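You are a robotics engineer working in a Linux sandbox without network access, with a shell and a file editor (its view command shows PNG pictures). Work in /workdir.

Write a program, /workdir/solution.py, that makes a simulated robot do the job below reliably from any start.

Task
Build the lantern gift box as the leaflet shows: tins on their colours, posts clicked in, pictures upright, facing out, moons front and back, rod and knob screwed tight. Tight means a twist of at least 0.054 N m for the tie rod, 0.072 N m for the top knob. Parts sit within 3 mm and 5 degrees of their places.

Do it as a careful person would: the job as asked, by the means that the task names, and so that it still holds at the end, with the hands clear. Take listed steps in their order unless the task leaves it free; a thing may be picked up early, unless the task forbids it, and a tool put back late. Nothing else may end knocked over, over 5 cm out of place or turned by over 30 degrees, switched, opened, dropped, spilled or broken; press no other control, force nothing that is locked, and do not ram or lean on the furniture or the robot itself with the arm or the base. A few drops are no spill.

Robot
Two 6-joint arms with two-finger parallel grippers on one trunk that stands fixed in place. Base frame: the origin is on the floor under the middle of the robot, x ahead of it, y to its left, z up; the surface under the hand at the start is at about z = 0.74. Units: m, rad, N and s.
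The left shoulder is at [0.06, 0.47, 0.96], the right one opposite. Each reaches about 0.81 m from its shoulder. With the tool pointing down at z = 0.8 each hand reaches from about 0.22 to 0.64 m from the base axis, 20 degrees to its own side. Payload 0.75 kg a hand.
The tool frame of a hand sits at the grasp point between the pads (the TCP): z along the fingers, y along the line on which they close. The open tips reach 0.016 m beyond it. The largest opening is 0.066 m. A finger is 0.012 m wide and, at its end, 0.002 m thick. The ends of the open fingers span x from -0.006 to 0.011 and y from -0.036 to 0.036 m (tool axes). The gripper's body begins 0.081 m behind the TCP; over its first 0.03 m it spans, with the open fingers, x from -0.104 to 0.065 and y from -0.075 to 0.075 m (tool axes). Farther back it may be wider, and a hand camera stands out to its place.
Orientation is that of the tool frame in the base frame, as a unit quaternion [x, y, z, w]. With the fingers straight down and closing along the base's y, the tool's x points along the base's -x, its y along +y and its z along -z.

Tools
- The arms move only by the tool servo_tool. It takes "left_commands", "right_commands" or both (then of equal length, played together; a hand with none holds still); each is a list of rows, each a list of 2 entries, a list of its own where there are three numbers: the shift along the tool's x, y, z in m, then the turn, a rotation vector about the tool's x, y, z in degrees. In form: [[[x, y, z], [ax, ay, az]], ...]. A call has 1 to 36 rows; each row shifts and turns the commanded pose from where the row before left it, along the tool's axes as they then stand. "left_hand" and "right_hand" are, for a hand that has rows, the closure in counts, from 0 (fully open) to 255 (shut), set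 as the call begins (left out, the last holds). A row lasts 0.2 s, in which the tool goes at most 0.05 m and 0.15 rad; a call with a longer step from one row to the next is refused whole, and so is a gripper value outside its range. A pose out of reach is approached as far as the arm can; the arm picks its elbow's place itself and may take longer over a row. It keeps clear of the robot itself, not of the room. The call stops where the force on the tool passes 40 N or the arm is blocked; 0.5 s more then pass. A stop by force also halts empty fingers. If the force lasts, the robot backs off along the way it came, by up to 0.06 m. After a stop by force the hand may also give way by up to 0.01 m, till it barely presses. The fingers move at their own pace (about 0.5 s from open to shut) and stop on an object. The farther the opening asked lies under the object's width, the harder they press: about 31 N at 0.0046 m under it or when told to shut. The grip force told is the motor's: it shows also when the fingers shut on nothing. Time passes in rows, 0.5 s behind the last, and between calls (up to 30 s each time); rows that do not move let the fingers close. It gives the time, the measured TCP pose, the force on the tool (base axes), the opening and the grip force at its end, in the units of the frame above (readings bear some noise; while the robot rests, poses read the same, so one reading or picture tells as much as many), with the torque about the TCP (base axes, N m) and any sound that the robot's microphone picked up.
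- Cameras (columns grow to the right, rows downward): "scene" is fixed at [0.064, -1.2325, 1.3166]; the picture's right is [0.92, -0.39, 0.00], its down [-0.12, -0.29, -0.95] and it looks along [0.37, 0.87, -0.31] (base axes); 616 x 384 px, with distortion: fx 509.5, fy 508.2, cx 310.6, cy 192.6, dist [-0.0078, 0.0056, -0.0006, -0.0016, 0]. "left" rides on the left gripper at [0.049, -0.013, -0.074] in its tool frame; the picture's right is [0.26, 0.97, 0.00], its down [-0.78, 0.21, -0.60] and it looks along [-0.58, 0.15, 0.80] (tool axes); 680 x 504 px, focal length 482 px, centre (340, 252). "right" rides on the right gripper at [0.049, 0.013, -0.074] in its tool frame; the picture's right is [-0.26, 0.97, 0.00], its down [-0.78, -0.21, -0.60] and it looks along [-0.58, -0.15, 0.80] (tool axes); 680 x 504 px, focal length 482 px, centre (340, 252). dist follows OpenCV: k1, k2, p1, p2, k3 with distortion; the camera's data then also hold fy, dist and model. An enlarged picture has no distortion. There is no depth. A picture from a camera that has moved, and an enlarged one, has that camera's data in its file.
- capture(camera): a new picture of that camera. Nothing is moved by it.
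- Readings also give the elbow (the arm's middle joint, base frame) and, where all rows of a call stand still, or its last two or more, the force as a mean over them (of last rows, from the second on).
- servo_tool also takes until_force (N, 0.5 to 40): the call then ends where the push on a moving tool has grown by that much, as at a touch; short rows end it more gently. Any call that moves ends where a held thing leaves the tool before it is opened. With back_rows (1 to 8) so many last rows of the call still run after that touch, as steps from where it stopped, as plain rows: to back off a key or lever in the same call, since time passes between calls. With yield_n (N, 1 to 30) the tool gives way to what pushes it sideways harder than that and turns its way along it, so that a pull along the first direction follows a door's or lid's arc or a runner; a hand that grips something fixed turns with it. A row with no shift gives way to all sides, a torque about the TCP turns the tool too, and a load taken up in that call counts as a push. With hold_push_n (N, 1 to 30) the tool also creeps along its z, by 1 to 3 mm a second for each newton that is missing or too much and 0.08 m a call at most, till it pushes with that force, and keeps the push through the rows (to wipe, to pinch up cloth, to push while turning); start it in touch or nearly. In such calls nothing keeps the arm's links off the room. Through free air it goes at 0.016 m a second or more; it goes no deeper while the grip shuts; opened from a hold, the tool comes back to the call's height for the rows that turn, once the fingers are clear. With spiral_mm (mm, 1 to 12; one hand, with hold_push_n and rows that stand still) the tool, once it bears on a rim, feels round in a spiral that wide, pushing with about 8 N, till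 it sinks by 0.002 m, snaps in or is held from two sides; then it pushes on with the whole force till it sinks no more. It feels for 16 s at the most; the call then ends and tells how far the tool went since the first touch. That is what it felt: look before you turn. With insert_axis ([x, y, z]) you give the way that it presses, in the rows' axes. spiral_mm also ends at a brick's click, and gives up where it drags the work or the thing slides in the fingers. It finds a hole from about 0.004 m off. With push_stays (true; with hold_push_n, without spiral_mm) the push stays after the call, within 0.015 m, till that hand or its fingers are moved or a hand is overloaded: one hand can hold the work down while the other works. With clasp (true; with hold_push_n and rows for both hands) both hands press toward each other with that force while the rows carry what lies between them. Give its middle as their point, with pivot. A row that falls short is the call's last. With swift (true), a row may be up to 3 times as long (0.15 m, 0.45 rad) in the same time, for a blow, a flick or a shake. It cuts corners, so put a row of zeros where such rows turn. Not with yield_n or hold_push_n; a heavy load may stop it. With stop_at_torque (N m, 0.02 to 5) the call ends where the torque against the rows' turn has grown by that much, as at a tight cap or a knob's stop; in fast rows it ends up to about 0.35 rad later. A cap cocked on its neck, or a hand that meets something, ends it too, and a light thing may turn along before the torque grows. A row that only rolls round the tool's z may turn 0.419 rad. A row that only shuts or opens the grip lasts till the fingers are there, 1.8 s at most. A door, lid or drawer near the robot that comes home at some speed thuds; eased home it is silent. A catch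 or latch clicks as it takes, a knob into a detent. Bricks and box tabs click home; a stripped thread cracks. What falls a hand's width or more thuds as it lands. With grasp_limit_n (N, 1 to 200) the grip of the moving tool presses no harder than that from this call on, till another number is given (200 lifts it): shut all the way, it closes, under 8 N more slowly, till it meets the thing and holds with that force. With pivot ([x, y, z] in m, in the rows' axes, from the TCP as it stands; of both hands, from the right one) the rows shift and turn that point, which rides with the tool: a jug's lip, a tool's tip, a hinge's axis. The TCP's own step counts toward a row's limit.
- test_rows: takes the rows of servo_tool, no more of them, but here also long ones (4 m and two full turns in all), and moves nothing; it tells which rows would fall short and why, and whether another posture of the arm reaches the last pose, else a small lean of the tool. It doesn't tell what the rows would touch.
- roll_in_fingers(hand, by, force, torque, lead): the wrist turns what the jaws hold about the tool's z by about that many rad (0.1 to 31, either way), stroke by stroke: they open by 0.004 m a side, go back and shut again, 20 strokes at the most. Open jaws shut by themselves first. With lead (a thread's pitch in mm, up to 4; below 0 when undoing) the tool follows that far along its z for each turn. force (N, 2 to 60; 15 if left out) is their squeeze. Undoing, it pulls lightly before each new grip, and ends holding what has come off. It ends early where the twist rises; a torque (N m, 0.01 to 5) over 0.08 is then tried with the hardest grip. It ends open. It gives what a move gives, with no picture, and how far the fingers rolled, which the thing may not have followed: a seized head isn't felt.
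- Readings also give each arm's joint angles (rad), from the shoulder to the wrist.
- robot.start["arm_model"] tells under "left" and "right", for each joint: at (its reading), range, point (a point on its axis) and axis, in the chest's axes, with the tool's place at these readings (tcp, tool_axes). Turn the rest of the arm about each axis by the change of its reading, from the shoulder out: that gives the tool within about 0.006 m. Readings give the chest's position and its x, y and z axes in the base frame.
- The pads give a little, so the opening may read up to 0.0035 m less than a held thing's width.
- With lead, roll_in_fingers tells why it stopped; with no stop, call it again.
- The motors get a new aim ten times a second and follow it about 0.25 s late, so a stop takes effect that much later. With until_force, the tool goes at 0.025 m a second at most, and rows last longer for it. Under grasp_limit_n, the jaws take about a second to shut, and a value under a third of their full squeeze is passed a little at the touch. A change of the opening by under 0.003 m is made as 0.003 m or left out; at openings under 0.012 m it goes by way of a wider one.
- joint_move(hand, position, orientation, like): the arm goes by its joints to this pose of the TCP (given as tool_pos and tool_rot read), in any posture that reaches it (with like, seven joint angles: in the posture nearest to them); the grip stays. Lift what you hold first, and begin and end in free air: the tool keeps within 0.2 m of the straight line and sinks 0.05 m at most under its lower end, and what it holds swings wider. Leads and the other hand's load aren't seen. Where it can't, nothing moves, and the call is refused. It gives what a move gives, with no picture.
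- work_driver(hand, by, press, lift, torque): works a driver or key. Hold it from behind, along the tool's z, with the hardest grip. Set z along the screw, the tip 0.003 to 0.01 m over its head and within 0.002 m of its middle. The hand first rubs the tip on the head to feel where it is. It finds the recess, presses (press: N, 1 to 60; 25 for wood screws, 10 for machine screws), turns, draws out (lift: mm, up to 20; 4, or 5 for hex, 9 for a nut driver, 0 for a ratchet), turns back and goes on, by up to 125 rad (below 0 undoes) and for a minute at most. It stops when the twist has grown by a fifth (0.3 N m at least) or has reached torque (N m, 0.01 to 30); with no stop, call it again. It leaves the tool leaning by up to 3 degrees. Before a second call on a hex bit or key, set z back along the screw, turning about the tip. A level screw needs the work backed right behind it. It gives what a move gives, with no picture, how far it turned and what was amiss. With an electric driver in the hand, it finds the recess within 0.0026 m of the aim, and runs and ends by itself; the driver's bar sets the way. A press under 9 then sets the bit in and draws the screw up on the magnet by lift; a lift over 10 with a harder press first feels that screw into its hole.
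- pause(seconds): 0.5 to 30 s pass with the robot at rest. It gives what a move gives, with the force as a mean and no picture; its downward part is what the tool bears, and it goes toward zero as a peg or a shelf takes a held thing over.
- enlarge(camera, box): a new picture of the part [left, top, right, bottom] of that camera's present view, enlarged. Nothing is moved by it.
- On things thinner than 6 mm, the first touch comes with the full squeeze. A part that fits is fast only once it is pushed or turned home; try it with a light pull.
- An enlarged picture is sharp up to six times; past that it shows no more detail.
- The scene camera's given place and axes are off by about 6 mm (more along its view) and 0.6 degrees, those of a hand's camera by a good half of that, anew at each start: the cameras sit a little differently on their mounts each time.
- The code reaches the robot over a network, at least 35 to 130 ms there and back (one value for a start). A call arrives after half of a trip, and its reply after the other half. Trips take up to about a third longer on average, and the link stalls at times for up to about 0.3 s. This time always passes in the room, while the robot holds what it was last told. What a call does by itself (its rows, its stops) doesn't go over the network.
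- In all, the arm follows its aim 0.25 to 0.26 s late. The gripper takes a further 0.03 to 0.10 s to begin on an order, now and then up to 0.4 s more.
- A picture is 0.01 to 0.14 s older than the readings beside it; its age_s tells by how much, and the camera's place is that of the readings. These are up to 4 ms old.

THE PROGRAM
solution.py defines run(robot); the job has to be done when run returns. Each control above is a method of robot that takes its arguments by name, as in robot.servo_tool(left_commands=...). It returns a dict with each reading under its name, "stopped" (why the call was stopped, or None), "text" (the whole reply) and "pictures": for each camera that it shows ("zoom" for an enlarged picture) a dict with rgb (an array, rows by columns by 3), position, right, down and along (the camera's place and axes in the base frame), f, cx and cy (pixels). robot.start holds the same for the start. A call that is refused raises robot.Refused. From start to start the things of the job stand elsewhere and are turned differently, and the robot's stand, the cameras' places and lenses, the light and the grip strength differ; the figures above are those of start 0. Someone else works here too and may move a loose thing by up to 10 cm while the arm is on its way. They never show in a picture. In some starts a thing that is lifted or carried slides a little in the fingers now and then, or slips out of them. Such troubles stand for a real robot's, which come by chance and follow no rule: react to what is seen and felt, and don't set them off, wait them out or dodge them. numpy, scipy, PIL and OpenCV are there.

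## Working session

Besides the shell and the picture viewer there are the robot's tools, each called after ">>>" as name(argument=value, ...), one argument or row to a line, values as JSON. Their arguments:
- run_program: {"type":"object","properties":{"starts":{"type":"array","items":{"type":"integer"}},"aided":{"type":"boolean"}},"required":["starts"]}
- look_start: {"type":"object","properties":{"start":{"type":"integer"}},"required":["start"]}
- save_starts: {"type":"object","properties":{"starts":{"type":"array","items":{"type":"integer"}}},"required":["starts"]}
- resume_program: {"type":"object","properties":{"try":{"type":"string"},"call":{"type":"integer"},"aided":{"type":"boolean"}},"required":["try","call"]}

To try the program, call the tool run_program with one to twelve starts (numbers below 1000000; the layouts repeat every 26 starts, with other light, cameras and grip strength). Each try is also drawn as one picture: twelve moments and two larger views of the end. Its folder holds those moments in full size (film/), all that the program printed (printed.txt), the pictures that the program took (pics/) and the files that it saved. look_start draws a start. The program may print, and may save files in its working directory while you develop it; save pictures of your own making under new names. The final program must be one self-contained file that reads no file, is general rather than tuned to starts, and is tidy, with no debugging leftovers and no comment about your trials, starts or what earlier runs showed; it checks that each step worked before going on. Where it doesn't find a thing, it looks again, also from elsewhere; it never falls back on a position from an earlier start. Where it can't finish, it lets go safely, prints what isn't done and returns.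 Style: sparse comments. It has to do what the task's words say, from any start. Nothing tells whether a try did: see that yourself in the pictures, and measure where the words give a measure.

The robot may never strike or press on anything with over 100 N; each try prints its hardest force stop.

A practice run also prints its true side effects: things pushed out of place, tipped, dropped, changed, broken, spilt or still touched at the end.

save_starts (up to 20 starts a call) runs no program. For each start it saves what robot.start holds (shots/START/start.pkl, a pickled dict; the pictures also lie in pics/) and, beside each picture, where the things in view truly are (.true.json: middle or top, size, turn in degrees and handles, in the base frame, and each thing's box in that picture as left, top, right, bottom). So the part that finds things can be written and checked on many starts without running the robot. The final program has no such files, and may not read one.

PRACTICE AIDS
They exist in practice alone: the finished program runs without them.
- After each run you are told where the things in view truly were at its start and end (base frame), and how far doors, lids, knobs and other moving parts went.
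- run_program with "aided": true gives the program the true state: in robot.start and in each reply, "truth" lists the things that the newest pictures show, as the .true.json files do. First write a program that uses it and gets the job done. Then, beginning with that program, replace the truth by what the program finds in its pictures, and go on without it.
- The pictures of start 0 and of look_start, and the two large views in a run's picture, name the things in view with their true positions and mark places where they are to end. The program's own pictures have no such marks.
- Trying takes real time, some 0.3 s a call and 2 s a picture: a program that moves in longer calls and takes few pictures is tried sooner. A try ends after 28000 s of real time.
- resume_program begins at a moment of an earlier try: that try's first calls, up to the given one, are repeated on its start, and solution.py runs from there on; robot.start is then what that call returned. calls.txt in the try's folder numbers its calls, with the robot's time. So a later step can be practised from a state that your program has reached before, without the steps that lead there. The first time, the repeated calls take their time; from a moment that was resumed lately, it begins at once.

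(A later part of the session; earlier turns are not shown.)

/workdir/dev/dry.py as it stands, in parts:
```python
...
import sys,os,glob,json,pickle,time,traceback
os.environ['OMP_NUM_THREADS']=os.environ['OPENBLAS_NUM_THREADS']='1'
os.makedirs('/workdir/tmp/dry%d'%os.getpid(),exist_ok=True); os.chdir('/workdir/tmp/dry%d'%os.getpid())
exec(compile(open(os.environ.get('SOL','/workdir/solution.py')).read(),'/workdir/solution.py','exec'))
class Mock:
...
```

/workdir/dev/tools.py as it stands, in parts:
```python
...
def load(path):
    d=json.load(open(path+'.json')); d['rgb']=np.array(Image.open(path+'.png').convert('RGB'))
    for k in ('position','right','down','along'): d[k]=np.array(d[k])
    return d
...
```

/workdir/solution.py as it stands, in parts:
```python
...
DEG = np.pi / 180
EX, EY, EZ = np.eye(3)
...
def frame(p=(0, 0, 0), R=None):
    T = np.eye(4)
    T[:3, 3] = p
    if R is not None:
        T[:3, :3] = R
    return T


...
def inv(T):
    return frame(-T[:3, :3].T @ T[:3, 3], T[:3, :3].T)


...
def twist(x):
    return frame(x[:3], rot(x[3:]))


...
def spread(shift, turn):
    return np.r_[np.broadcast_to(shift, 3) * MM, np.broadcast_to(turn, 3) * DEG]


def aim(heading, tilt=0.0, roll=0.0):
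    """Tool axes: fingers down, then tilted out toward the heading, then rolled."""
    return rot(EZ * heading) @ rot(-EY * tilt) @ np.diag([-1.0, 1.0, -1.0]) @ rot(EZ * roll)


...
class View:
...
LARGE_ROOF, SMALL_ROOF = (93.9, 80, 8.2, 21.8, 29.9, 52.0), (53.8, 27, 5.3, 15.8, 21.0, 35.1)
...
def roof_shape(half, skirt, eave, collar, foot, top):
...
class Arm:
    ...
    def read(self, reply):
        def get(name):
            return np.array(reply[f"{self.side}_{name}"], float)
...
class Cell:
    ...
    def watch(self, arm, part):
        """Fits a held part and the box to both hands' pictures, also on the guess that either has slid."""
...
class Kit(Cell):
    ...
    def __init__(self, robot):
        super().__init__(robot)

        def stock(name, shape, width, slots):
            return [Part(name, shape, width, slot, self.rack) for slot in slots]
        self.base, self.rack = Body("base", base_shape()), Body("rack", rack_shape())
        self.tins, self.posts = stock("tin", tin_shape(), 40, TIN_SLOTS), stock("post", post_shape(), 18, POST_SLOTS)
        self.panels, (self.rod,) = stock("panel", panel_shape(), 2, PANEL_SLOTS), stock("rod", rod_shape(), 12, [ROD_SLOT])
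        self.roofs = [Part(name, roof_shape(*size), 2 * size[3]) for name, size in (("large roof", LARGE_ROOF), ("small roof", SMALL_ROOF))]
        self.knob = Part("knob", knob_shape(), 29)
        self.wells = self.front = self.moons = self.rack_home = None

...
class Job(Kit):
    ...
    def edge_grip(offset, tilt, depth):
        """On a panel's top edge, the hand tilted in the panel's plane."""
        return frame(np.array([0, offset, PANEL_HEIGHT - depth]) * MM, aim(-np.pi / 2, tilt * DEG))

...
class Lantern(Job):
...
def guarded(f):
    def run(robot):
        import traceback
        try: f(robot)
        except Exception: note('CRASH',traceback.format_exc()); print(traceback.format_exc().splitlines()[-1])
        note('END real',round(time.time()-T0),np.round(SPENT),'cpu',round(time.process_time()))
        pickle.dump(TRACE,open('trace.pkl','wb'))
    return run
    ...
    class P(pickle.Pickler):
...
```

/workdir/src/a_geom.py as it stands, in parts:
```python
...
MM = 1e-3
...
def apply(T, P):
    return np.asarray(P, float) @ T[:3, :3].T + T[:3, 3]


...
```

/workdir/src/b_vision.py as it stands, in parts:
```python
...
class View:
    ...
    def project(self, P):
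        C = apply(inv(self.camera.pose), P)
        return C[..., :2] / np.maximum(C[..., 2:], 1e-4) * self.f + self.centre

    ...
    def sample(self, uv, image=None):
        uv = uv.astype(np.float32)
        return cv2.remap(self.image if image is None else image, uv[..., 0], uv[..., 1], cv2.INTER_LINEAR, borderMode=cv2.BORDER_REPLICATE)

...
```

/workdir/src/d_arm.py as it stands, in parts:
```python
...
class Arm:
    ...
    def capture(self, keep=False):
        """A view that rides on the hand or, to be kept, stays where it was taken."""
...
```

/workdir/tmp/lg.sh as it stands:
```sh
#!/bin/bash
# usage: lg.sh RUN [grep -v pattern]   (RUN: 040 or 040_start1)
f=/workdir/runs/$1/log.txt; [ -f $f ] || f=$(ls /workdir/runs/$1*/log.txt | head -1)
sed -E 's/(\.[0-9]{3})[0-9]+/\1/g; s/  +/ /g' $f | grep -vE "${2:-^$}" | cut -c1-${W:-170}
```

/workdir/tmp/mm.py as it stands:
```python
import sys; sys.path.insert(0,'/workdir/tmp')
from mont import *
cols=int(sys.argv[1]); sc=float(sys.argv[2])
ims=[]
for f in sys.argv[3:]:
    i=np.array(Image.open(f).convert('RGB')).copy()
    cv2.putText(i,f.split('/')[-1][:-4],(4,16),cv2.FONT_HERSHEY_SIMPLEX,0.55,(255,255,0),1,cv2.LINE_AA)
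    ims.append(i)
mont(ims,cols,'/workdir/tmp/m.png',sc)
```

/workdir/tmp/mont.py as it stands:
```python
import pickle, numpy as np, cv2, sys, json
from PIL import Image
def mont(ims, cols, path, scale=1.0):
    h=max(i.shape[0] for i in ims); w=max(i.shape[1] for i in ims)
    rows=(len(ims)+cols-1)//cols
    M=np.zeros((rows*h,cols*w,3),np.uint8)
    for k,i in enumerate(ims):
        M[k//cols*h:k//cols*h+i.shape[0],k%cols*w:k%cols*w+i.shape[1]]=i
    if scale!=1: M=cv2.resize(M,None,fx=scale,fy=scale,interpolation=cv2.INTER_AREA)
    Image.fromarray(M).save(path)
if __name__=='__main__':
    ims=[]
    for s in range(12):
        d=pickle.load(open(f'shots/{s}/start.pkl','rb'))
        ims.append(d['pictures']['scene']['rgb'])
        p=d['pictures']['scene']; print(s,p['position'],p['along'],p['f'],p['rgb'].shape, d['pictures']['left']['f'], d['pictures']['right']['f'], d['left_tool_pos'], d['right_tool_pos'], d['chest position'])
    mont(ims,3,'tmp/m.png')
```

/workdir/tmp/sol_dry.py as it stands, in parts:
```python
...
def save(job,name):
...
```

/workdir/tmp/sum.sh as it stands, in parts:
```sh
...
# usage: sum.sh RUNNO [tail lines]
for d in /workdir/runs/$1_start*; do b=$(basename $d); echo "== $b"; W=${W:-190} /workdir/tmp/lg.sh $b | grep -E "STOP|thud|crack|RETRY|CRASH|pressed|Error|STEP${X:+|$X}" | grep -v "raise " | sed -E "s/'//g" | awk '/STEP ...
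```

```bash
cd /workdir && W=210 tmp/lg.sh 049_start62 'viewpoint|SAVED|candidate|^ \[|settle' | sed -n '/STEP 9/,/STEP 10/p' | head -40;  W=210 tmp/lg.sh 049_start62 'viewpoint|SAVED|candidate|^ \[|settle' | sed -n '/STEP 12/,/STEP 14/p' | grep -v turned | head -120
```

```text
[214] STEP 9 post 2
[214] choose post (37, 7.0, 160) pick z [ 0. 0. -1.] at [ 0. 0. 90.]
[217] rack 0 (287, 0.885) [-0.26 -0.54 -0.03 0.03 0. -0.17]
[217] rack 9 (284, 0.881) [-0.25 -0.55 -0.05 0.03 0. -0.18]
[217] confirm post (126, 0.754) [ 0.16 -0.31 -0.03 -0.03 -0.08 -0.09]
[224] gripped 17.0 [-0.13 -0.02 -0.19 -0.01 -0.01 0.12]
[225] lean toward [ 0.71 0.71 -0. ]
[229] watch post [(115, 0.628), (41, 0.135), (267, 0.911), (232, 0.831)] 2 [1.09, 1.05, 1.15] [-7.65 -1.15 0.78 0.67 6.08 0.33] [-2.77 1.66 0.45 -0.08 0.41 -0.1 ]
[232] push [-4.5 0. -2.4 0. 15. 0. ] [0. 0. 0.] -> [-5.87 -2.12 -0.32 -0.3 15.16 -0.09] [ 0. -0.8 2.7]
[233] push [ 0. 0. -2.9 0. 15. 0. ] [ 1.2 0. -1.5] -> [-0.12 -1.77 -1.68 -0.12 14.82 -0.55] [-1. -3.3 6.6]
[234] push [ 0. 0. -8. 0. -2. 0.] [ 0.8 0. -3. ] -> [ 4.21 1.02 -6.34 0.04 -2.66 -0.02] [-3.1 8.4 6.1]
[235] push [ 0. 0. -14. 0. 0. 0.] [ 0. 0. -8.] -> [-0.79 -2.09 -8.34 -0.22 0.24 0.59] [-0.9 -0.1 18.1]
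[236] push [ 0. 0. -14. 0. 0. 0.] [ 0. 0. -13.] -> [-1.2 -2.67 -8.59 -0.39 0.65 0.66] [-0.8 1.2 22.4]
[237] push [ 0. 0. -14. 0. 0. 0.] [ 0. 0. -18.] -> [ -1.08 -2.41 -12.19 -0.16 0.74 0.79] [-0.8 3.8 22.4]
[238] push [ 0. 0. -14. 0. 0. 0.] [ 0. 0. -23.] -> [ -0.79 -1.84 -15.72 0.01 0.66 0.79] [-0.1 2.3 22.8]
[239] push [ 0. 0. -14. 0. 0. 0.] [ 0. 0. -28.] -> [ -0.89 -1.74 -17.33 0.08 0.63 0.77] [ 0.1 0.6 22.3]
[239] snapped False 28 [ -0.89 -1.74 -17.33 0.08 0.63 0.77]
[241] watch post [(16, 0.253), (88, 0.292), (231, 0.855), (143, 0.893)] 0 [1.16, 1.08, 0.99] [-0.14 -0.61 0.12 0.75 -0.22 -0.23] [ 1.32 -1.3 -0.55 0.02 0.18 0.06]
[245] seated post (133, 0.7) [ 0.22 0.67 -0.14 -0.27 -0.3 1.05] [-0.74 -0.51 0.4 -0.02 0.05 -0.1 ]
[251] left servo_tool heard: snap
[251] pressed True 14 [-0.6 -3.4 21.9] [-1.68 1.42 -8.46 -0.41 -1.12 -0.03]
[253] STEP 10 post 3
[366] STEP 12 the tie rod
[366] choose rod (56, 7.0, 69) pick z [ 0. 0. -1.] at [ 0. 0. 150.]
[369] rack 0 (138, 0.841) [ 3.06 0.02 0.04 0.03 0. -0.11]
[369] rack 9 (151, 0.932) [ 4.16 -0.11 0.08 0.05 -0. -0.04]
[369] confirm rod (86, 0.877) [ 0.16 0.13 0.08 0.12 -0.04 0. ]
[375] gripped 10.7 [ 0.01 -0.73 0.15 -0.16 0.03 -0.12]
[380] watch rod [(99, 0.9), (31, 0.190), (722, 0.698), (84, 0.276)] 1 [0.87, 1.06, 1.03] [ 0.1 -0.78 -1.96 0.42 2.1 0. ] [ 0.51 0.69 -1.05 -0.04 0.12 -0.12]
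[385] watch rod [(106, 0.809), (38, 0.238), (721, 0.706), (3, 0.014)] 0 [1.09, 1.06, 1.01] [ 0.93 -0.36 -0.7 -0.06 -0.28 -0.01] [-0.65 0.21 -0.09 0.02 0.1 -0.14]
[388] push [ 0. 0. -0.5 0. 0. 0. ] [ 0. 0. -2.] -> [-0.76 1.67 -3.64 0.17 0.14 -0.12] [ 1.7 -2.8 6. ]
[389] push [ 0. 0. -2.5 0. 0. 0. ] [ 0. 0. -2.] -> [-0.55 1.76 -3.66 0.26 -0.03 -0.09] [-2.3 5.9 2.6]
[391] watch rod [(101, 0.814), (39, 0.242), (737, 0.719), (7, 0.035)] 0 [1.1, 1.08, 1.04] [ 0.48 -0.18 -0.87 0.04 -0.23 0. ] [-0.18 -0.17 -0.19 0.03 0.14 -0.08]
[391] seen [-0.88 2.21 -4.36 0.34 0.17 -0.01]
[395] watch rod [(111, 0.880), (38, 0.231), (718, 0.702), (7, 0.037)] 0 [1.11, 1.08, 1.03] [-0.5 -0.19 -0.19 0.08 0.34 0. ] [0.08 0.3 0.01 0.06 0.15 0.07]
[398] push [ 0. 0. -0.5 0. 0. 0. ] [ 0. 0. -2.] -> [-0.87 0.97 -1.03 0.07 -0.02 0.13] [-1.3 2.9 0.7]
[399] push [ 0. 2.5 -1. 0. 0. 0. ] [ 0. 0.7 -2. ] -> [ 0.67 6.32 -3.64 0.75 0.01 0.04] [ 4.9 -10.7 -0.9]
[400] push [ 0. 0. -2.5 0. 0. 0. ] [ 0. 0. -2.] -> [-2.45 2.27 -3.56 0.48 -0.01 0.14] [-4.1 11.2 -2.6]
[402] watch rod [(102, 0.842), (39, 0.236), (722, 0.712), (3, 0.016)] 0 [1.1, 1.02] [-0.33 -0.08 0.14 -0.12 0.06 -0. ] [-0.23 -0.15 0.08 0.05 0.1 -0.05]
[402] seen [-2.77 2.28 -3.5 0.32 -0.07 0.19]
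[406] watch rod [(106, 0.848), (47, 0.284), (727, 0.715), (7, 0.035)] 0 [1.13, 1.08, 1.05] [ 0.49 -0.32 -0.35 -0.08 -0.16 -0. ] [-0.23 0.04 -0.18 -0.02 0.06 0.01]
[411] push [ 0. 0. -0.5 0. 0. 0. ] [ 0. 0. -2.] -> [ 0.32 0.05 -3.44 0.16 -0.09 -0.19] [-1.1 2.3 0.1]
[412] push [ 0. 0. -2.5 0. 0. 0. ] [ 0. 0. -2.] -> [ 0.65 -0.39 -4.07 0.12 -0.12 -0.16] [ 0.6 -2.3 2.8]
[414] watch rod [(97, 0.788), (49, 0.302), (723, 0.715), (7, 0.036)] 0 [1.12, 1.06] [ 0.12 -0.13 0.22 -0.14 -0.1 -0. ] [ 0.07 -0.21 -0.11 0.01 0.05 0. ]
[414] seen [ 0.29 -0.7 -3.75 -0.03 -0.05 -0.16]
[558] seated rod (147, 0.88) [ 0.05 -0.09 -0.28 -0.1 0.02 -0. ] [-2.67 -2.29 -0.07 0.03 -0.01 1.42]
[558] STEP 13 panel 1
[558] side [ 0.34 -0. 0.77] [ 0. 0. 112.] [-0. 0.57 -0.82]
[558] choose panel (-4, 7.0, 18) pick z [ 0. -0.42 -0.91] at [ 0. 20. 112.]
[561] rack 0 (73, 0.973) [-0.33 -5.38 0.12 0. -0. -0.34]
[561] rack 9 (74, 0.973) [-0.46 -5.83 -0.06 0.01 -0. -0.41]
[561] confirm panel (103, 0.682) [-1.21 -4.57 0. -0.03 -0.25 1.02]
[567] gripped 1.9 [ 1.06 -0.54 -0.29 0.16 0.19 -0.29]
[568] spot [0.29 0.28 0.74] 150.0
[572] stood [-0.68 1.36 -0.76 -0.08 0.26 0.23] [ 0.5 -1.63 2.51]
[583] watch panel [(148, 0.672), (90, 0.737), (375, 0.610), (154, 0.546)] 1 [1.19, 1.27, 1.13] [ 2.89 -0.24 -3.2 0.66 0.46 -0.31] [-0.3 1.12 0.22 0.09 0.16 1.39]
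[585] push [-2. 0. -2. 0. 3. 0.] [ 0. 0. -2.] -> [-2.35 0.47 -1.3 0.4 2.91 -0.14] [0.5 0.8 4.8]
[586] push [-2. 2.5 -2. 0. 3. 0. ] [ 0. 0.62 -2. ] -> [-2.83 2.39 -1.48 0.48 2.87 -0.15] [-6.4 5.2 1.4]
[587] push [-2. -2.5 -2. 0. 3. 0. ] [ 0. -0.62 -2. ] -> [-3.6 -0.9 -1.47 0.16 2.92 0.38] [ 6.6 -8.4 1.8]
[591] watch panel [(136, 0.650), (95, 0.778), (396, 0.590), (149, 0.508)] 0 [1.26, 1.16, 1.14] [ 0.45 0. 0.44 0.03 -0.38 0.02] [-0.56 0.32 -0.07 0.03 0.2 0.13]
[596] push [-2. 0. -2. 0. 3. 0.] [ 0. 0. -2.] -> [ 0.04 2.3 -1.22 0.1 2.57 0.26] [ 2.6 -4.8 9. ]
[597] push [-2. 2.5 -2. 0. 3. 0. ] [ 0. 0.62 -2. ] -> [-1.55 2.44 -1.72 0.29 2.93 -0.06] [-5.9 6.3 0.1]
[598] push [-2. -2.5 -2. 0. 3. 0. ] [ 0. -0.62 -2. ] -> [-1.79 -1.98 -1.92 -0.11 2.93 0.2 ] [ 6.7 -7. 3.6]
[602] watch panel [(136, 0.660), (95, 0.785), (396, 0.624), (147, 0.528)] 0 [1.3, 1.18, 1.16] [-0.35 0.02 -0.3 -0.01 -0.99 -0.02] [-0.05 -0.21 -0.06 0.02 0.18 -0.08]
[606] push [-2. 0. -2. 0. 3. 0.] [ 0. 0. -2.] -> [-1.37 0.71 -1.27 0.25 2.87 -0.14] [ 1.7 -2.5 11.6]
[607] push [-2. 2.5 -2. 0. 3. 0. ] [ 0. 0.62 -2. ] -> [-2.56 1.88 -1.64 0.23 3.13 -0.25] [-3.6 3.5 6.2]
[608] push [-2. -2.5 -2. 0. 3. 0. ] [ 0. -0.62 -2. ] -> [-3.36 -3.35 -1.94 -0.23 3.19 0.16] [ 3. -3.4 3.4]
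[612] watch panel [(151, 0.705), (97, 0.801), (387, 0.602), (177, 0.558)] 0 [1.33, 1.17, 1.14] [ 0.69 -0.01 0.29 -0.01 -1.08 0.02] [ 0.34 0.61 -0.07 -0.01 0.21 0.1 ]
[616] push [-2. 0. -2. 0. 3. 0.] [ 0. 0. -2.] -> [-1.84 1.59 -1.05 0.49 2.78 -0.09] [ 2.2 -2.9 6.1]
[617] push [-2. 2.5 -2. 0. 3. 0. ] [ 0. 0.62 -2. ] -> [-4.3 2.12 -1.41 0.57 3.09 -0.57] [-6.4 5.8 -1.1]
[618] push [-2. -2.5 -2. 0. 3. 0. ] [ 0. -0.62 -2. ] -> [-2.87 -4.11 -1.5 -0.02 3.04 -0.23] [ 7.3 -7.9 2.7]
[620] RETRY a panel doesn't find its grooves ['place_panel:2056', 'slot_panel:2027']
[626] watch panel [(164, 0.926), (86, 0.710), (487, 0.839), (139, 0.634)] 1 [1.29, 1.6, 1.59] [-5.83 0.12 -2.49 0.18 -1.21 0.16] [-0.66 -0.17 -0.19 -0.08 0.23 0.16]
[631] push [-2. 0. -2. 0. 3. 0.] [ 0. 0. -2.] -> [-2.74 -1.75 -2.06 -0.31 2.99 -0.05] [-1.8 0.7 2.3]
[632] push [-2. 2.5 -2. 0. 3. 0. ] [ 0. 0.62 -2. ] -> [-5.13 7.88 -3.89 0.51 2.87 -0.07] [ 4.8 -5.8 -0.5]
[633] push [ 0.5 0. -7. 0. 3. 0. ] [ 1.2 0. -1.5] -> [-2.83 4.05 -5.18 -0. 3. -0.35] [ 4.7 -10.3 1.6]
[634] push [ 0.5 2.5 -7. 0. 3. 0. ] [ 1.2 0.5 -1.5] -> [-2.71 6.69 -5.89 0.26 3.07 -0.38] [ 5.3 -7.8 1.2]
[635] push [ 0.5 -2.5 -7. 0. 3. 0. ] [ 1.2 -0.5 -1.5] -> [-1.8 2.76 -6.03 -0.23 2.84 -0.64] [-6.5 4. 0.9]
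[636] push [ 0.5 0. -9. 0. 0.5 0. ] [ 1. 0. -2.] -> [-1.6 1.67 -2.43 -0.15 0.99 -0.44] [-4.7 7.6 4.8]
[637] push [ 0.5 0. -9. 0. 0.5 1.5] [ 1. 0. -2.] -> [-2.31 2.86 -2.12 -0.15 0.81 0.6 ] [ 2.9 -3.1 4.7]
[638] push [ 0.5 0. -9. 0. 0.5 -1.5] [ 1. 0. -2.] -> [-2.12 -1.21 -3.19 -0.48 1.09 -1.64] [-2.3 0.9 5.6]
[639] push [ 0.5 0. -9. 0. 0.5 2.5] [ 1. 0. -2.] -> [-2.41 2.79 -3.15 -0.06 0.83 1.88] [ 2.7 -5.2 5.4]
[640] push [ 0.5 0. -9. 0. 0.5 -2.5] [ 1. 0. -2.] -> [ 1.02 -2.44 -5.01 -0.24 0.71 -2.36] [-4.3 5.4 1.4]
[642] watch panel [(184, 0.880), (99, 0.804), (495, 0.819), (183, 0.488)] 1 [1.29, 1.52, 1.48] [ 1.83 -0.04 -0.48 -0.27 -4.13 -0.33] [ 0.53 0.36 -0.43 -0.06 0.21 -0.14]
[642] seen [-6.68 -3.4 -9.63 -0.64 4.86 -2.42]
[646] watch panel [(205, 0.927), (98, 0.796), (522, 0.825), (208, 0.617)] 0 [1.63, 1.6, 1.59] [ 0.07 0.07 -0.42 0.4 -0.05 -0.04] [-0.22 -0.21 -0.32 -0.11 0.24 0.05]
[650] push [-2. 0. -2. 0. 3. 0.] [ 0. 0. -2.] -> [-0.12 -0.06 -4.73 0.04 2.57 0.18] [ 2.1 -0.5 2.4]
[651] push [ 0.5 0. -7. 0. 3. 0. ] [ 1.2 0. -1.5] -> [ 1.58 -0.17 -6.66 -0.35 2.98 0.13] [ 5.7 -10.9 1.7]
[652] push [ 0.5 0. -9. 0. 0.5 0. ] [ 1. 0. -2.] -> [ 3.48 0.69 -11.77 0.11 -0.02 -0.22] [-3.7 5.5 -1.6]
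[654] watch panel [(165, 0.873), (109, 0.893), (508, 0.842), (232, 0.559)] 0 [1.61, 1.61, 1.59] [ 0.25 -0.05 0.19 -0.27 -1.15 0.04] [ 0.53 -0.02 0.46 -0.09 0.25 0.04]
[654] seen [ 0.79 0.4 -13.27 -0.15 1.12 -0.11]
[655] push [ 0. 0. -20. 0. 0. 0.] [ 0. 0. -1.5] -> [ 1.12 -0.12 -22.02 0.01 -0.13 -0.13] [ 2. -0.4 3.2]
[656] slide [ 0.84 -0.2 -45.53 -0.06 -0.22 0.04] [ 1.1 -0.9 2.9]
[657] slide [ -1.11 -0.48 -70.63 -0.08 0.24 0.01] [ 2.5 -1.4 2.1]
[658] slide [ 0.14 -0.39 -92.82 -0. 0.14 0.36] [ 2.7 -1.5 3.4]
[659] slide [ -0. -0.95 -114.34 -0.18 0.07 0.08] [ 2.6 -2.5 3.7]
[660] slide [ -0.27 -1. -124.55 -0.23 0.21 0.26] [ 2.2 -2.1 4.3]
[662] watch panel [(26, 0.684), (101, 0.863), (446, 0.765), (214, 0.743)] 2 [1.52, 1.54] [ 0.26 -0.14 -3.14 0.63 -0.08 0.07] [-0.89 0.93 0.8 -0.21 0.26 0.1 ]
[662] seen [ -0.85 -0.97 -128.49 0.49 0.29 -0.06]
[666] seated panel (43, 0.86) [ 0.07 -0. -0.33 0.16 0.97 0.2 ] [-0.67 -5.05 -0.49 -0.03 0.02 -0.19]
[666] STEP 14 panel 2
```

```bash
cd /workdir && W=210 tmp/lg.sh 049_start62 'viewpoint|SAVED|candidate|^ \[|settle' | sed -n '/STEP 14/,$p' | head -50; python tmp/mm.py 2 1 runs/049_start62/s0229*watch.jpg runs/049_start62/s0583*watch.jpg
```

```text
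[666] STEP 14 panel 2
[666] side [ 0.27 -0.07 0.77] [ 0. 0. 119.] [ 0. -0.71 -0.71]
[666] choose panel (-3, 7.0, 16) pick z [-0. -0.57 -0.82] at [ 0. 40. 112.]
[669] rack 0 (83, 0.988) [ 0. -2.86 0.09 -0.01 -0. -0.58]
[669] rack 9 (84, 1.0) [ 1.5 -3.02 0. -0. -0. -0.58]
[669] confirm panel (70, 0.546) [ 0.68 -2.96 -0.43 -0.19 1.05 0.39]
[675] gripped 1.9 [ 0.78 0.1 -0.08 0.07 0.09 -0.21]
[676] spot [0.29 0.28 0.74] 0.0
[679] stood [-3.87 -0.14 -2.74 0.06 0.53 -0.32] [ 0.92 -0.95 3.31]
[690] watch panel [(127, 0.738), (17, 0.191), (445, 0.749), (1, 0.166)] 1 [1.15, 1.28, 1.19] [-6.69 -0.53 -1.88 0.25 -0.22 0.33] [-2.2 -4.18 -0.25 0.05 0.07 -0.33]
[694] push [-2. 0. -2. 0. 3. 0.] [ 0. 0. -2.] -> [-4.3 1. -3.67 0.12 2.98 0.11] [-0.9 3. 4.4]
[695] push [ 0.5 0. -7. 0. 3. 0. ] [ 1.2 0. -1.5] -> [ 2.57 0.78 -4.09 -0.43 2.65 0.21] [ 0.6 -11. 3.7]
[696] push [ 0.5 0. -9. 0. 0.5 0. ] [ 1. 0. -2.] -> [ 3.37 1.02 -3.78 -0.91 0.29 0.28] [ 2.1 -9.9 4.5]
[698] watch panel [(116, 0.694), (70, 0.777), (410, 0.714), (6, 0.230)] 0 [1.42, 1.36, 1.34] [-1.74 -0.7 0.03 0.43 -0.01 -0.23] [ 1.85 -0.42 0.1 0.04 0. -0. ]
[698] seen [ 1.73 1.21 -5.05 -0.51 0.32 0.42]
[699] push [ 0. 0. -20. 0. 0. 0.] [ 0. 0. -1.5] -> [-3.24 -0.84 -7.43 -1.2 -0.24 -0.31] [ 0.1 -9.8 8.5]
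[700] slide [-18.5 -12.13 -19.48 -2.52 -0.81 -1.92] [-8.5 -1.5 21.1]
[701] slide [ 15.21 15.59 -96.74 1.45 1.18 1.59] [ 0.6 -5.1 2.8]
[702] slide [ 8.4 16.11 -101.46 2.11 0.69 1.63] [1.6 8.6 2.1]
[703] slide [ -1.74 2.95 -123.31 0.57 0.23 0.18] [ 0.9 -0.8 4.7]
[704] slide [ -1.75 1.64 -125.04 0.35 0.04 -0.04] [-0.6 1.9 7.7]
[706] watch panel [(66, 0.694), (12, 0.187), (159, 0.363), (34, 0.184)] 3 [0.47, 0.46, 0.52, 0.74] [-1.93 0.45 8.96 0.06 22.23 -0.33] [ 5.15 -6.22 -0.67 0.02 0.07 8.6 ]
[706] seen [ 15.13 -16.29 -92.52 -1.2 -22.16 -8.64]
[706] RETRY a panel sticks in its grooves ['place_panel:2056', 'slot_panel:2035']
[709] spot [0.29 0.28 0.74] 0.0
[712] stood [-0.88 3.73 0.48 0.77 -0.52 0.57] [ 1.3 -0.51 2.6 ]
[718] RETRY the left arm can't reach there ['place_panel:2056', 'slot_panel:2018', 'solve:825']
[720] RETRY the left arm can't reach there ['place_panel:2056', 'slot_panel:2018', 'solve:825']
[722] RETRY the left arm can't reach there ['place_panel:2056', 'slot_panel:2018', 'solve:825']
[724] RETRY the left arm can't reach there ['place_panel:2056', 'slot_panel:2018', 'solve:825']
[726] RETRY the left arm can't reach there ['place_panel:2056', 'slot_panel:2018', 'solve:825']
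[728] RETRY the left arm can't reach there ['place_panel:2056', 'slot_panel:2018', 'solve:825']
[730] RETRY the left arm can't reach there ['place_panel:2056', 'slot_panel:2018', 'solve:825']
[746] END real 925 [582. 88.] cpu 116
```

View /workdir/tmp/m.png

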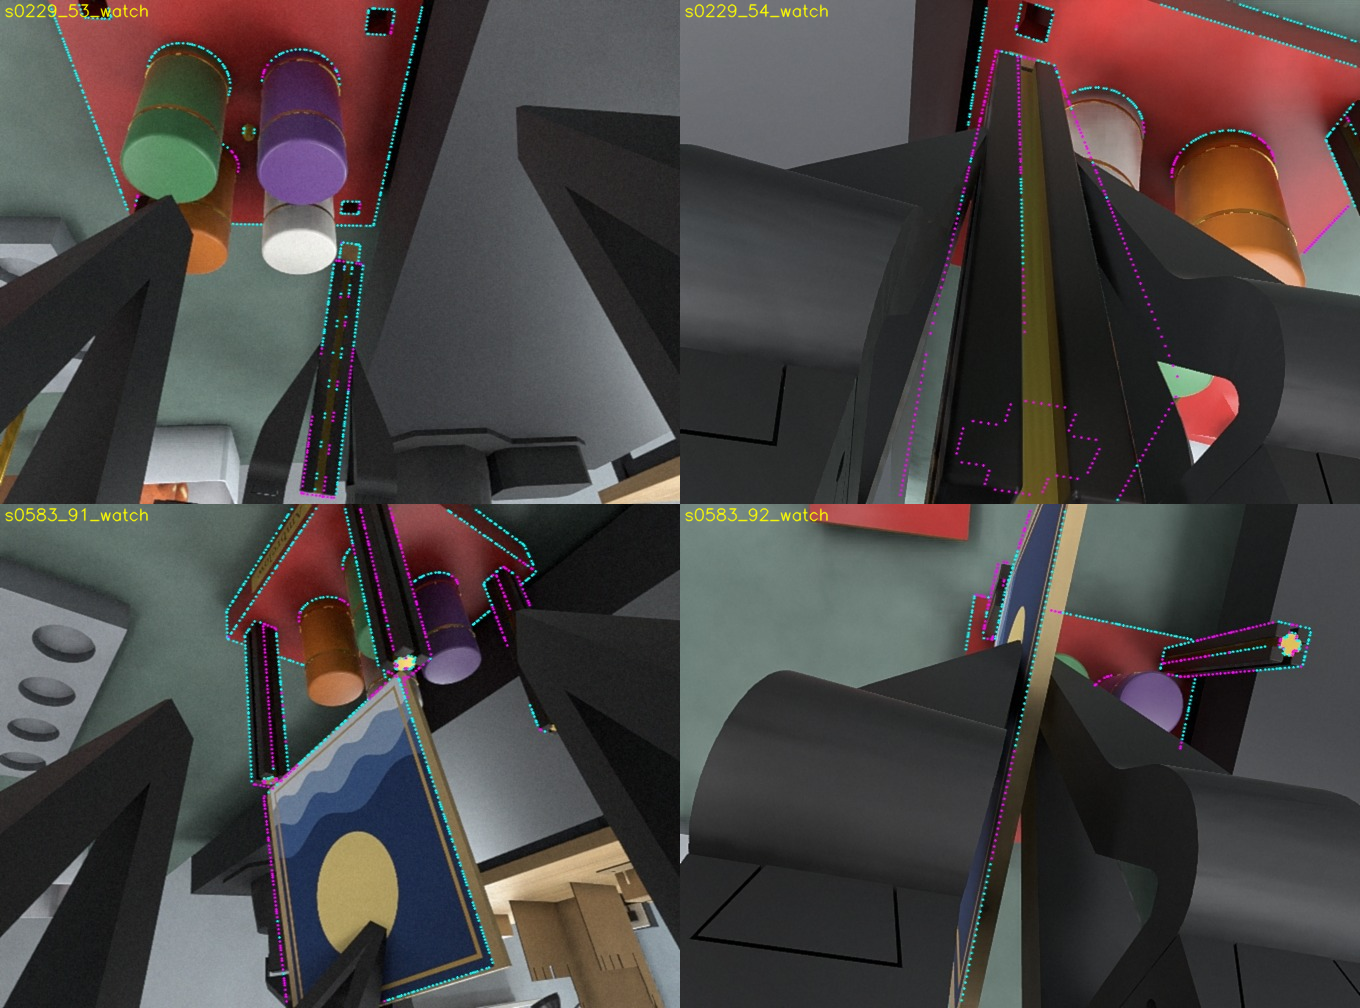

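```bash
cd /workdir && sed -n 120,128p runs/049_start29/calls.txt | cut -c1-150; ls runs/049_start29/pics | sed -n 1,200p | tr '\n' ' ' | cut -c1-1500; echo; cat runs/049_start29/pics/005_left.json 2>/dev/null| head -30; nproc; free -g
```

```text
120 228.2 s servo_tool
121 230.5 s servo_tool
122 235.5 s servo_tool
123 240.9 s servo_tool
124 240.9 s capture
125 241.0 s capture
126 244.8 s servo_tool
127 245.9 s servo_tool
128 247.1 s servo_tool
000_left.json 000_left.png 000_right.json 000_right.png 000_scene.json 000_scene.png 004_left.json 004_left.png 006_left.json 006_left.png 009_left.json 009_left.png 011_left.json 011_left.png 014_left.json 014_left.png 015_left.json 015_left.png 016_left.json 016_left.png 020_right.json 020_right.png 022_right.json 022_right.png 025_right.json 025_right.png 027_right.json 027_right.png 030_right.json 030_right.png 031_right.json 031_right.png 035_left.json 035_left.png 037_left.json 037_left.png 041_right.json 041_right.png 044_right.json 044_right.png 048_right.json 048_right.png 064_right.json 064_right.png 066_right.json 066_right.png 070_left.json 070_left.png 073_left.json 073_left.png 078_right.json 078_right.png 095_right.json 095_right.png 098_right.json 098_right.png 102_left.json 102_left.png 104_left.json 104_left.png 109_right.json 109_right.png 130_right.json 130_right.png 132_right.json 132_right.png 136_left.json 136_left.png 138_left.json 138_left.png 141_left.json 141_left.png 152_right.json 152_right.png 153_left.json 153_left.png 163_right.json 163_right.png 164_left.json 164_left.png 172_right.json 172_right.png 173_left.json 173_left.png 181_right.json 181_right.png 182_left.json 182_left.png 202_left.json 202_left.png 204_left.json 204_left.png 210_left.json 210_left.png 212_left.json 212_left.png 217_left.json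 217_left.png 219_left.json 219_left.png 225_left.json 225_left.png 227_left.json 227_left.png 232_left.json 232_left.png 234_left.json 234_left.

2
               total        used        free      shared  buff/cache   available
Mem:               3           0           3           0           0           3
Swap:              0           0           0
```

```bash
cd /workdir && cat > tmp/wset.py <<'EOF'
# cases of watch() rebuilt from a run's log, trace and pictures
import os; os.environ['OMP_NUM_THREADS']=os.environ['OPENBLAS_NUM_THREADS']='1'
import sys,re,glob,json,pickle,time,copy
os.makedirs('/workdir/tmp/w%d'%os.getpid(),exist_ok=True); os.chdir('/workdir/tmp/w%d'%os.getpid())
exec(compile(open(os.environ.get('SOL','/workdir/solution.py')).read(),'/workdir/solution.py','exec'))
cv2.setNumThreads(1)
import builtins; builtins.CLASSES=globals()
from PIL import Image
def unp(p):
    class U(pickle.Unpickler):
        def persistent_load(s,p): return None
    return U(open(p,'rb')).load()[1]
SH={}
def shapes(job):
    for b in job.things+[job.knob]:
        if b.name not in SH:
            SH[b.name]={'post':post_shape,'rod':rod_shape,'base':base_shape,'knob':knob_shape,'tin':tin_shape,'panel':panel_shape,'rack':rack_shape,
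                'large roof':lambda:roof_shape(*LARGE_ROOF),'small roof':lambda:roof_shape(*SMALL_ROOF)}[b.name]()
        b.shape=SH[b.name]
def part_of(job,K):
    return (job.tins+job.posts+[job.rod]+[job.panels[i] for i in (1,0,3,2)]+job.roofs+[job.knob])[K-4]
def pic(f):
    j=json.load(open(f[:-3]+'json')); j['rgb']=np.array(Image.open(f).convert('RGB')); return j
def cases(run,names=None,every=1,only=None):
    d='/workdir/runs/'+run+'/'
    calls=[l.split()[3] for l in open(d+'calls.txt') if l[0].isdigit()]
    nums=[int(l.split()[0]) for l in open(d+'calls.txt') if l[0].isdigit()]
    files=sorted((f for f in glob.glob(d+'pics/*.png') if not os.path.basename(f).startswith('000_')),key=lambda f:int(os.path.basename(f).split('_')[0]))
    T=pickle.load(open(d+'trace.pkl','rb')); P={}; R={}; i=k=0
    for n,c in zip(nums,calls):
        if c=='capture': P[n]=files[k]; k+=1; R[n]=T[i-1][3] if i else None
        else: i+=1
    K=None; cnt=0
    for l in open(d+'log.txt'):
        w=l.split()
        if len(w)>2 and w[1]=='STEP': K=int(w[2]); job=None; dB=np.eye(4); dP=np.eye(4)
        if len(w)>2 and w[1]=='watch':
            c=int(w[0][1:-1]); m=re.findall(r'\[([^\[\]]*)\]',l)
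            dB=dB@twist(np.array(m[-1].split(),float)*spread(1,1))
            dp=twist(np.array(m[-2].split(),float)*spread(1,1))
            cnt+=1
            if (names and not any(n in l.split('[')[1] for n in names)) or cnt%every or (only and c not in only): continue
            if job is None:
                job=unp(d+f'step{K}.pkl'); B0=job.base.T.copy(); shapes(job); part=part_of(job,K)
                if os.path.exists(d+f'step{K+1}.pkl'):
                    j2=unp(d+f'step{K+1}.pkl'); part.grip,part.goal=part_of(j2,K).grip,part_of(j2,K).goal
                    if j2.rack is not None: job.rack.T=j2.rack.T
                elif part.name=='tin': part.grip=frame(EZ*.062,aim(0,5*DEG))
                elif part.name=='panel': part.grip=job.edge_grip(0,45,9)
                else: job=None; continue
                if part not in job.things: job.things.append(part)
            arm=job.left if K<17 else job.right
            for a in job.arms: a.read(R[c]); a.load=None
            part.parent,part.T,arm.load=arm.hand,inv(part.grip),part
            job.base.T=B0@dB
            arm.capture=lambda keep=False,f=P[c],a=arm:View(pic(f),a.camera)
            arm.mate.capture=lambda keep=False,f=P[c-1],a=arm.mate:View(pic(f),a.camera)
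            yield (run,c),job,arm,part
RUNS=[os.path.basename(r) for r in sorted(glob.glob('/workdir/runs/049_start*'))]
EOF
cat > tmp/w1.py <<'EOF'
exec(open('/workdir/tmp/wset.py').read())
snap=lambda *a:None
def note(*a): print(key,*a[1:])
t=time.time(); n=0
for key,job,arm,part in cases('049_start62',every=4):
    job.watch(arm,part); n+=1
print(n,time.time()-t)
EOF
python tmp/w1.py 2>&1 | sed -E 's/(\.[0-9]{2})[0-9]+/\1/g; s/  +/ /g' | cut -c1-200
```

```text
('049_start62', 109) tin [(62, 0.52), (63, 0.20), (216, 0.88), (114, 0.91)] 0 [1.19] [-0.42 -0.26 0.95 0.02 -0.02 -0. ] [ 0.01 0.02 0.04 -0.01 0.1 0. ]
('049_start62', 166) tin [(25, 0.30), (103, 0.33), (54, 0.72), (98, 1.0)] 2 [1.1, 1.16, 1.17] [-4.27 -0.03 6.83 0.06 4.29 -0. ] [ 0.03 0.01 -0.13 -0.06 0.07 0. ]
('049_start62', 241) post [(11, 0.20), (65, 0.21), (241, 0.86), (150, 0.82)] 2 [0.99, 1.01, 1.03] [-12.93 -0.49 -7.59 0.68 3.56 -0.17] [-0.05 0.03 0.11 0.05 0.28 0. ]
('049_start62', 314) post [(95, 0.75), (6, 0.02), (164, 0.73), (44, 0.95)] 1 [0.96, 1.0, 0.79] [ 1.22 -0.17 6.19 0.22 -0.57 0.05] [ 0.05 0.06 0.16 -0.03 0.08 0.02]
('049_start62', 385) rod [(102, 0.79), (46, 0.29), (718, 0.70), (5, 0.02)] 0 [1.11, 1.03, 0.99] [ 0.86 -0.15 0.29 0.2 1.86 0. ] [-0.48 -0.67 -0.32 0.01 0.11 -0.08]
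('049_start62', 406) rod [(92, 0.74), (44, 0.27), (728, 0.71), (9, 0.04)] 0 [1.09, 1.03, 1.03] [ 1.03 0.1 0.17 -0.33 1.82 0. ] [ 0.06 -0.52 -0. 0.02 0.05 -0.09]
('049_start62', 602) panel [(138, 0.66), (93, 0.76), (395, 0.62), (144, 0.51)] 2 [1.16, 1.24, 1.25] [ 3.9 -0.23 -3.75 0.64 -1.17 -0.33] [-0.01 -0.01 0.02 0.04 0.19 -0. ]
('049_start62', 646) panel [(200, 0.90), (101, 0.82), (516, 0.82), (220, 0.65)] 1 [1.04, 1.62, 1.6] [ 0.68 -0.2 -6.89 0.78 -7.58 -0.22] [-0. 0.02 -0.05 -0.15 0.25 0.04]
('049_start62', 698) panel [(124, 0.70), (43, 0.44), (416, 0.72), (7, 0.31)] 1 [1.21, 1.3, 1.22] [-9.19 0.14 0.44 -0.23 1.47 -0.51] [-0.66 0.47 -0.42 0.02 0.05 0.13]
9 16.31
```

```bash
cd /workdir && ls runs/049_start62/*watch* | head -12; python tmp/mm.py 2 1 runs/049_start62/s0109*watch.jpg runs/049_start62/s0166*watch.jpg
```

```text
runs/049_start62/s0075_23_watch.jpg
runs/049_start62/s0075_24_watch.jpg
runs/049_start62/s0084_25_watch.jpg
runs/049_start62/s0084_26_watch.jpg
runs/049_start62/s0099_29_watch.jpg
runs/049_start62/s0099_30_watch.jpg
runs/049_start62/s0109_31_watch.jpg
runs/049_start62/s0109_32_watch.jpg
runs/049_start62/s0130_35_watch.jpg
runs/049_start62/s0130_36_watch.jpg
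runs/049_start62/s0139_37_watch.jpg
runs/049_start62/s0139_38_watch.jpg
```

View /workdir/tmp/m.png

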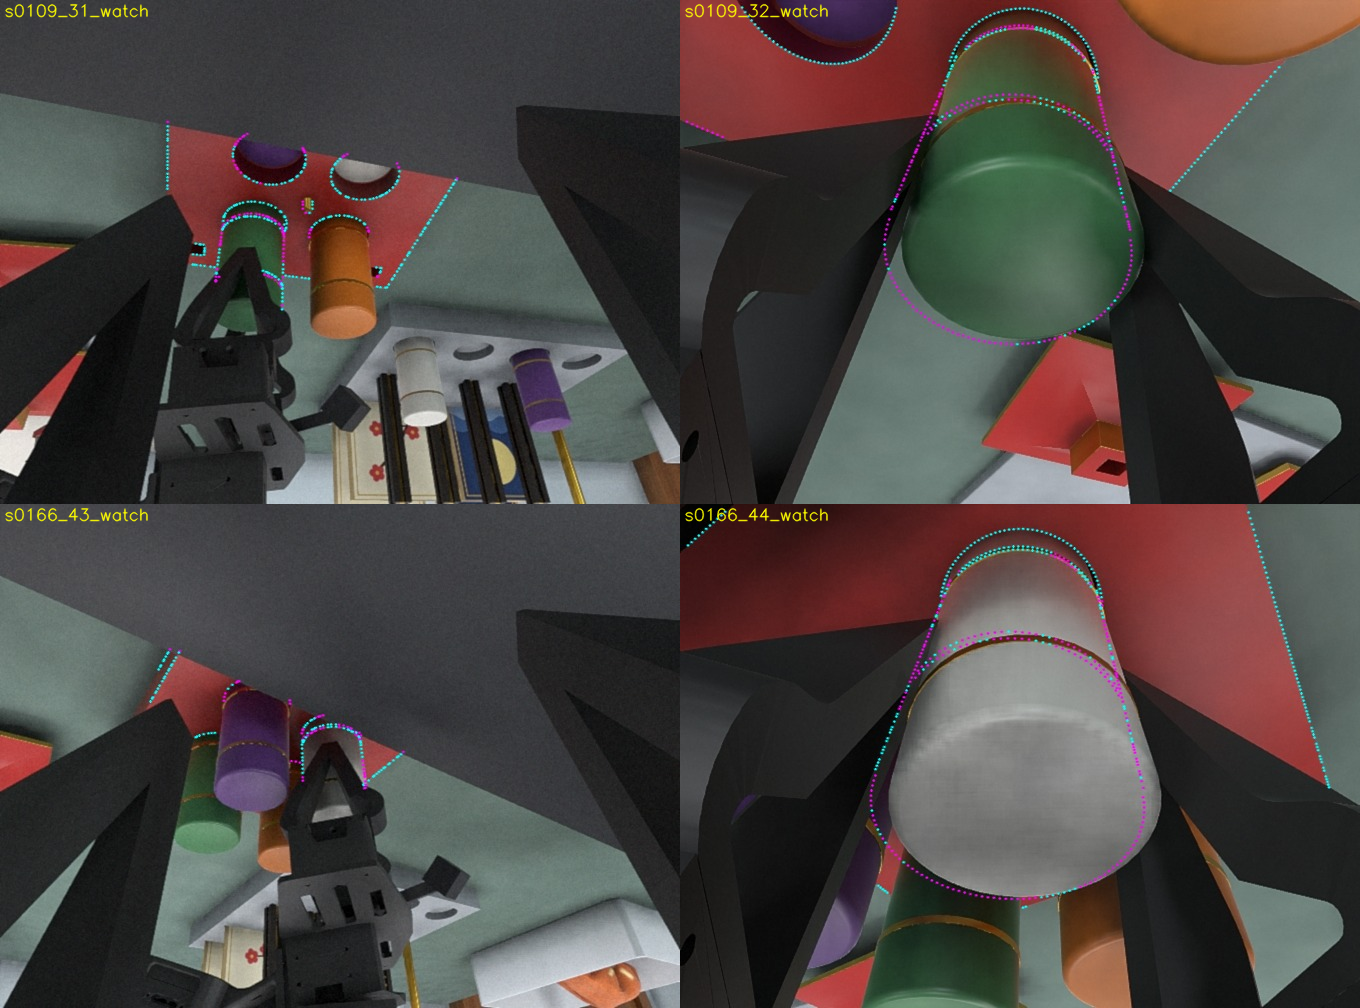

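```bash
cd /workdir && rm -rf tmp/src_bak4 && cp -r src tmp/src_bak4 && cp solution.py tmp/sol_old.py && cat tmp/ed.py && grep -n "enlarge\|\.hunt(" src/*.py | cut -c1-200
```

```text
def sub(f,a,b,n=1):
    s=open(f).read(); assert s.count(a)>=1,(f,a); assert n==0 or s.count(a)==n,(f,a,s.count(a)); open(f,'w').write(s.replace(a,b))
def between(f,a,b,new):
    s=open(f).read(); i=s.index(a); j=s.index(b,i) if b else len(s); open(f,'w').write(s[:i]+new+s[j:])
src/e_cell.py:258:            if n == 0 or hunted.hunt(seen, targets, self.scene, shift, turn, steps, about):
src/f_find.py:44:                Loose(body, 1, 1).hunt([view], targets, scene, (reach, reach, 0), (0, 0, 18), 12)
src/f_find.py:155:            if not reach or Loose(rack, 1, 1).hunt([view], targets, self.scene, (reach, reach, 0), (0, 0, 3)):
src/f_find.py:169:            Loose(part, 1, 1).hunt([view], [part], self.scene, (0, 5, 0), (0, 6, 0), 8)
src/f_find.py:171:            Loose(part, 1, 1).hunt([view], [part], self.scene, (6, 6, 0), 0, 4)
src/f_find.py:234:                    Loose(roof, 1, 1).hunt(views, [roof], scene, (15, 15, 0), (0, 0, 9))
```

```bash
cd /workdir && python - <<'EOF'
import json,glob
from PIL import Image
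import numpy as np
# raw close views of the panels and the tins
d='runs/049_start62/'
calls=[(int(l.split()[0]),l.split()[3]) for l in open(d+'calls.txt') if l[0].isdigit()]
import os
files=sorted((f for f in glob.glob(d+'pics/*.png') if not os.path.basename(f).startswith('000_')),key=lambda f:int(os.path.basename(f).split('_')[0]))
P=dict(zip([n for n,c in calls if c=='capture'],files))
a=Image.open(P[582]).convert('RGB').crop((240,140,540,504)).resize((750,910),Image.LANCZOS)
b=Image.open(P[689]).convert('RGB')
m=Image.new('RGB',(750+680,910)); m.paste(a,(0,0)); m.paste(b,(750,0)); m.paste(Image.open(P[690]).convert('RGB').resize((544,403)),(750,506)); m.save('tmp/m.png')
EOF
```

```text
(no output)
```

View /workdir/tmp/m.png

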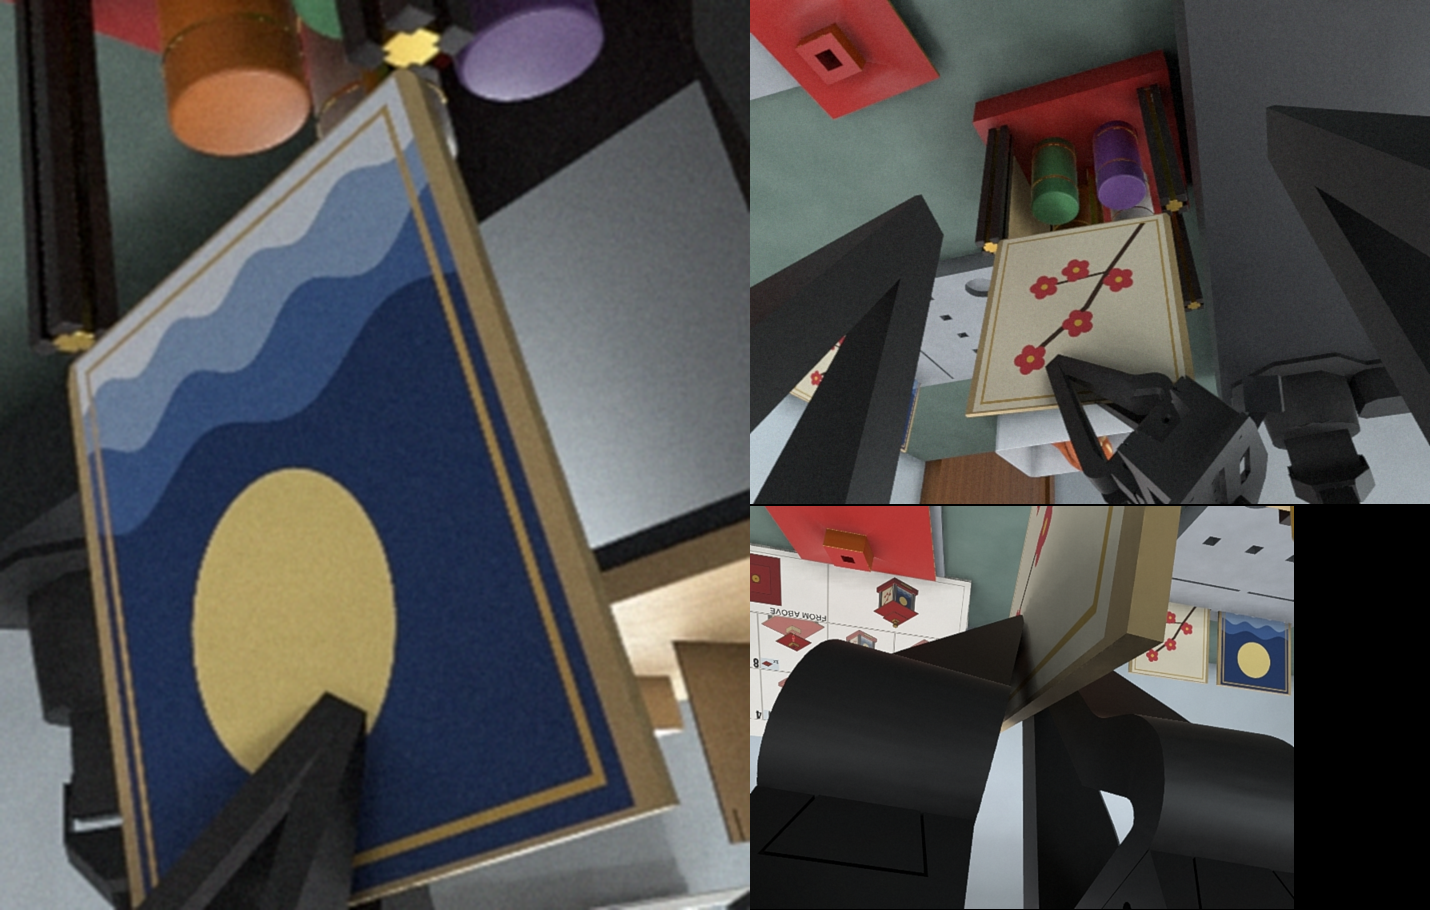

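```bash
cd /workdir && cat > tmp/w2.py <<'EOF'
exec(open('/workdir/tmp/wset.py').read())
snap=lambda *a:None
def note(*a): print(key,*a[1:])
out=[]
for run,cs in (('049_start62',(646,698)),('049_start59',None)):
  for key,job,arm,part in cases(run,['panel'],only=cs,every=1 if cs else 3):
    job.watch(arm,part); v=arm.mate.capture()
    y,z=np.meshgrid(np.arange(-66,66,.25),np.arange(-5,134,.25)[::-1])
    P=apply(part.pose,np.stack([y*0-1.5,y,z],-1)*MM)
    im=v.sample(v.project(P),v.rgb).copy()
    for Y in (-60.4,60.4): im[::8,int(round((Y+66)*4))]=(255,0,255)
    for Z in (0,128): im[int(round((133.75-Z)*4)),::8]=(255,0,255)
    out.append(im)
    if len(out)>=6: break
while len(out)<6: out.append(out[0]*0)
Image.fromarray(np.vstack([np.hstack(out[:3]),np.hstack(out[3:6])])).save('/workdir/tmp/m.png')
EOF
python tmp/w2.py 2>&1 | sed -E 's/(\.[0-9]{2})[0-9]+/\1/g; s/  +/ /g' | cut -c1-200
```

```text
('049_start62', 646) panel [(200, 0.90), (101, 0.82), (516, 0.82), (220, 0.65)] 1 [1.04, 1.62, 1.6] [ 0.68 -0.2 -6.89 0.78 -7.58 -0.22] [-0. 0.02 -0.05 -0.15 0.25 0.04]
('049_start62', 698) panel [(124, 0.70), (43, 0.44), (416, 0.72), (7, 0.31)] 1 [1.21, 1.3, 1.22] [-9.19 0.14 0.44 -0.23 1.47 -0.51] [-0.66 0.47 -0.42 0.02 0.05 0.13]
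('049_start59', 456) panel [(159, 0.92), (60, 0.74), (528, 0.88), (143, 0.68)] 0 [1.7, 1.68, 1.43] [-1.13 -0.36 -0.46 0.03 -0.43 0.11] [-0. 0.04 0.04 -0.1 0.07 -0.01]
('049_start59', 498) panel [(160, 0.97), (71, 0.87), (518, 0.82), (140, 0.59)] 0 [1.7, 1.69, 1.66] [ 2.39 -0.35 0.25 -0.15 0.06 -0.18] [-0.02 0.04 -0.05 -0.08 0.04 -0.02]
('049_start59', 559) panel [(157, 0.90), (76, 0.98), (385, 0.74), (214, 0.76)] 0 [1.68, 1.67, 1.64] [ 1.06 -0.1 1.21 -0.24 0.29 -0.04] [-0.09 -0.01 0.11 -0.22 -0.01 -0. ]
('049_start59', 602) panel [(161, 0.93), (84, 0.98), (209, 0.72), (170, 0.79)] 1 [1.68, 1.69, 1.67] [ 1.16 -0.02 1.04 0.33 0.06 -0.12] [ 0.22 0.1 0.17 -0.13 -0.14 0.02]
```

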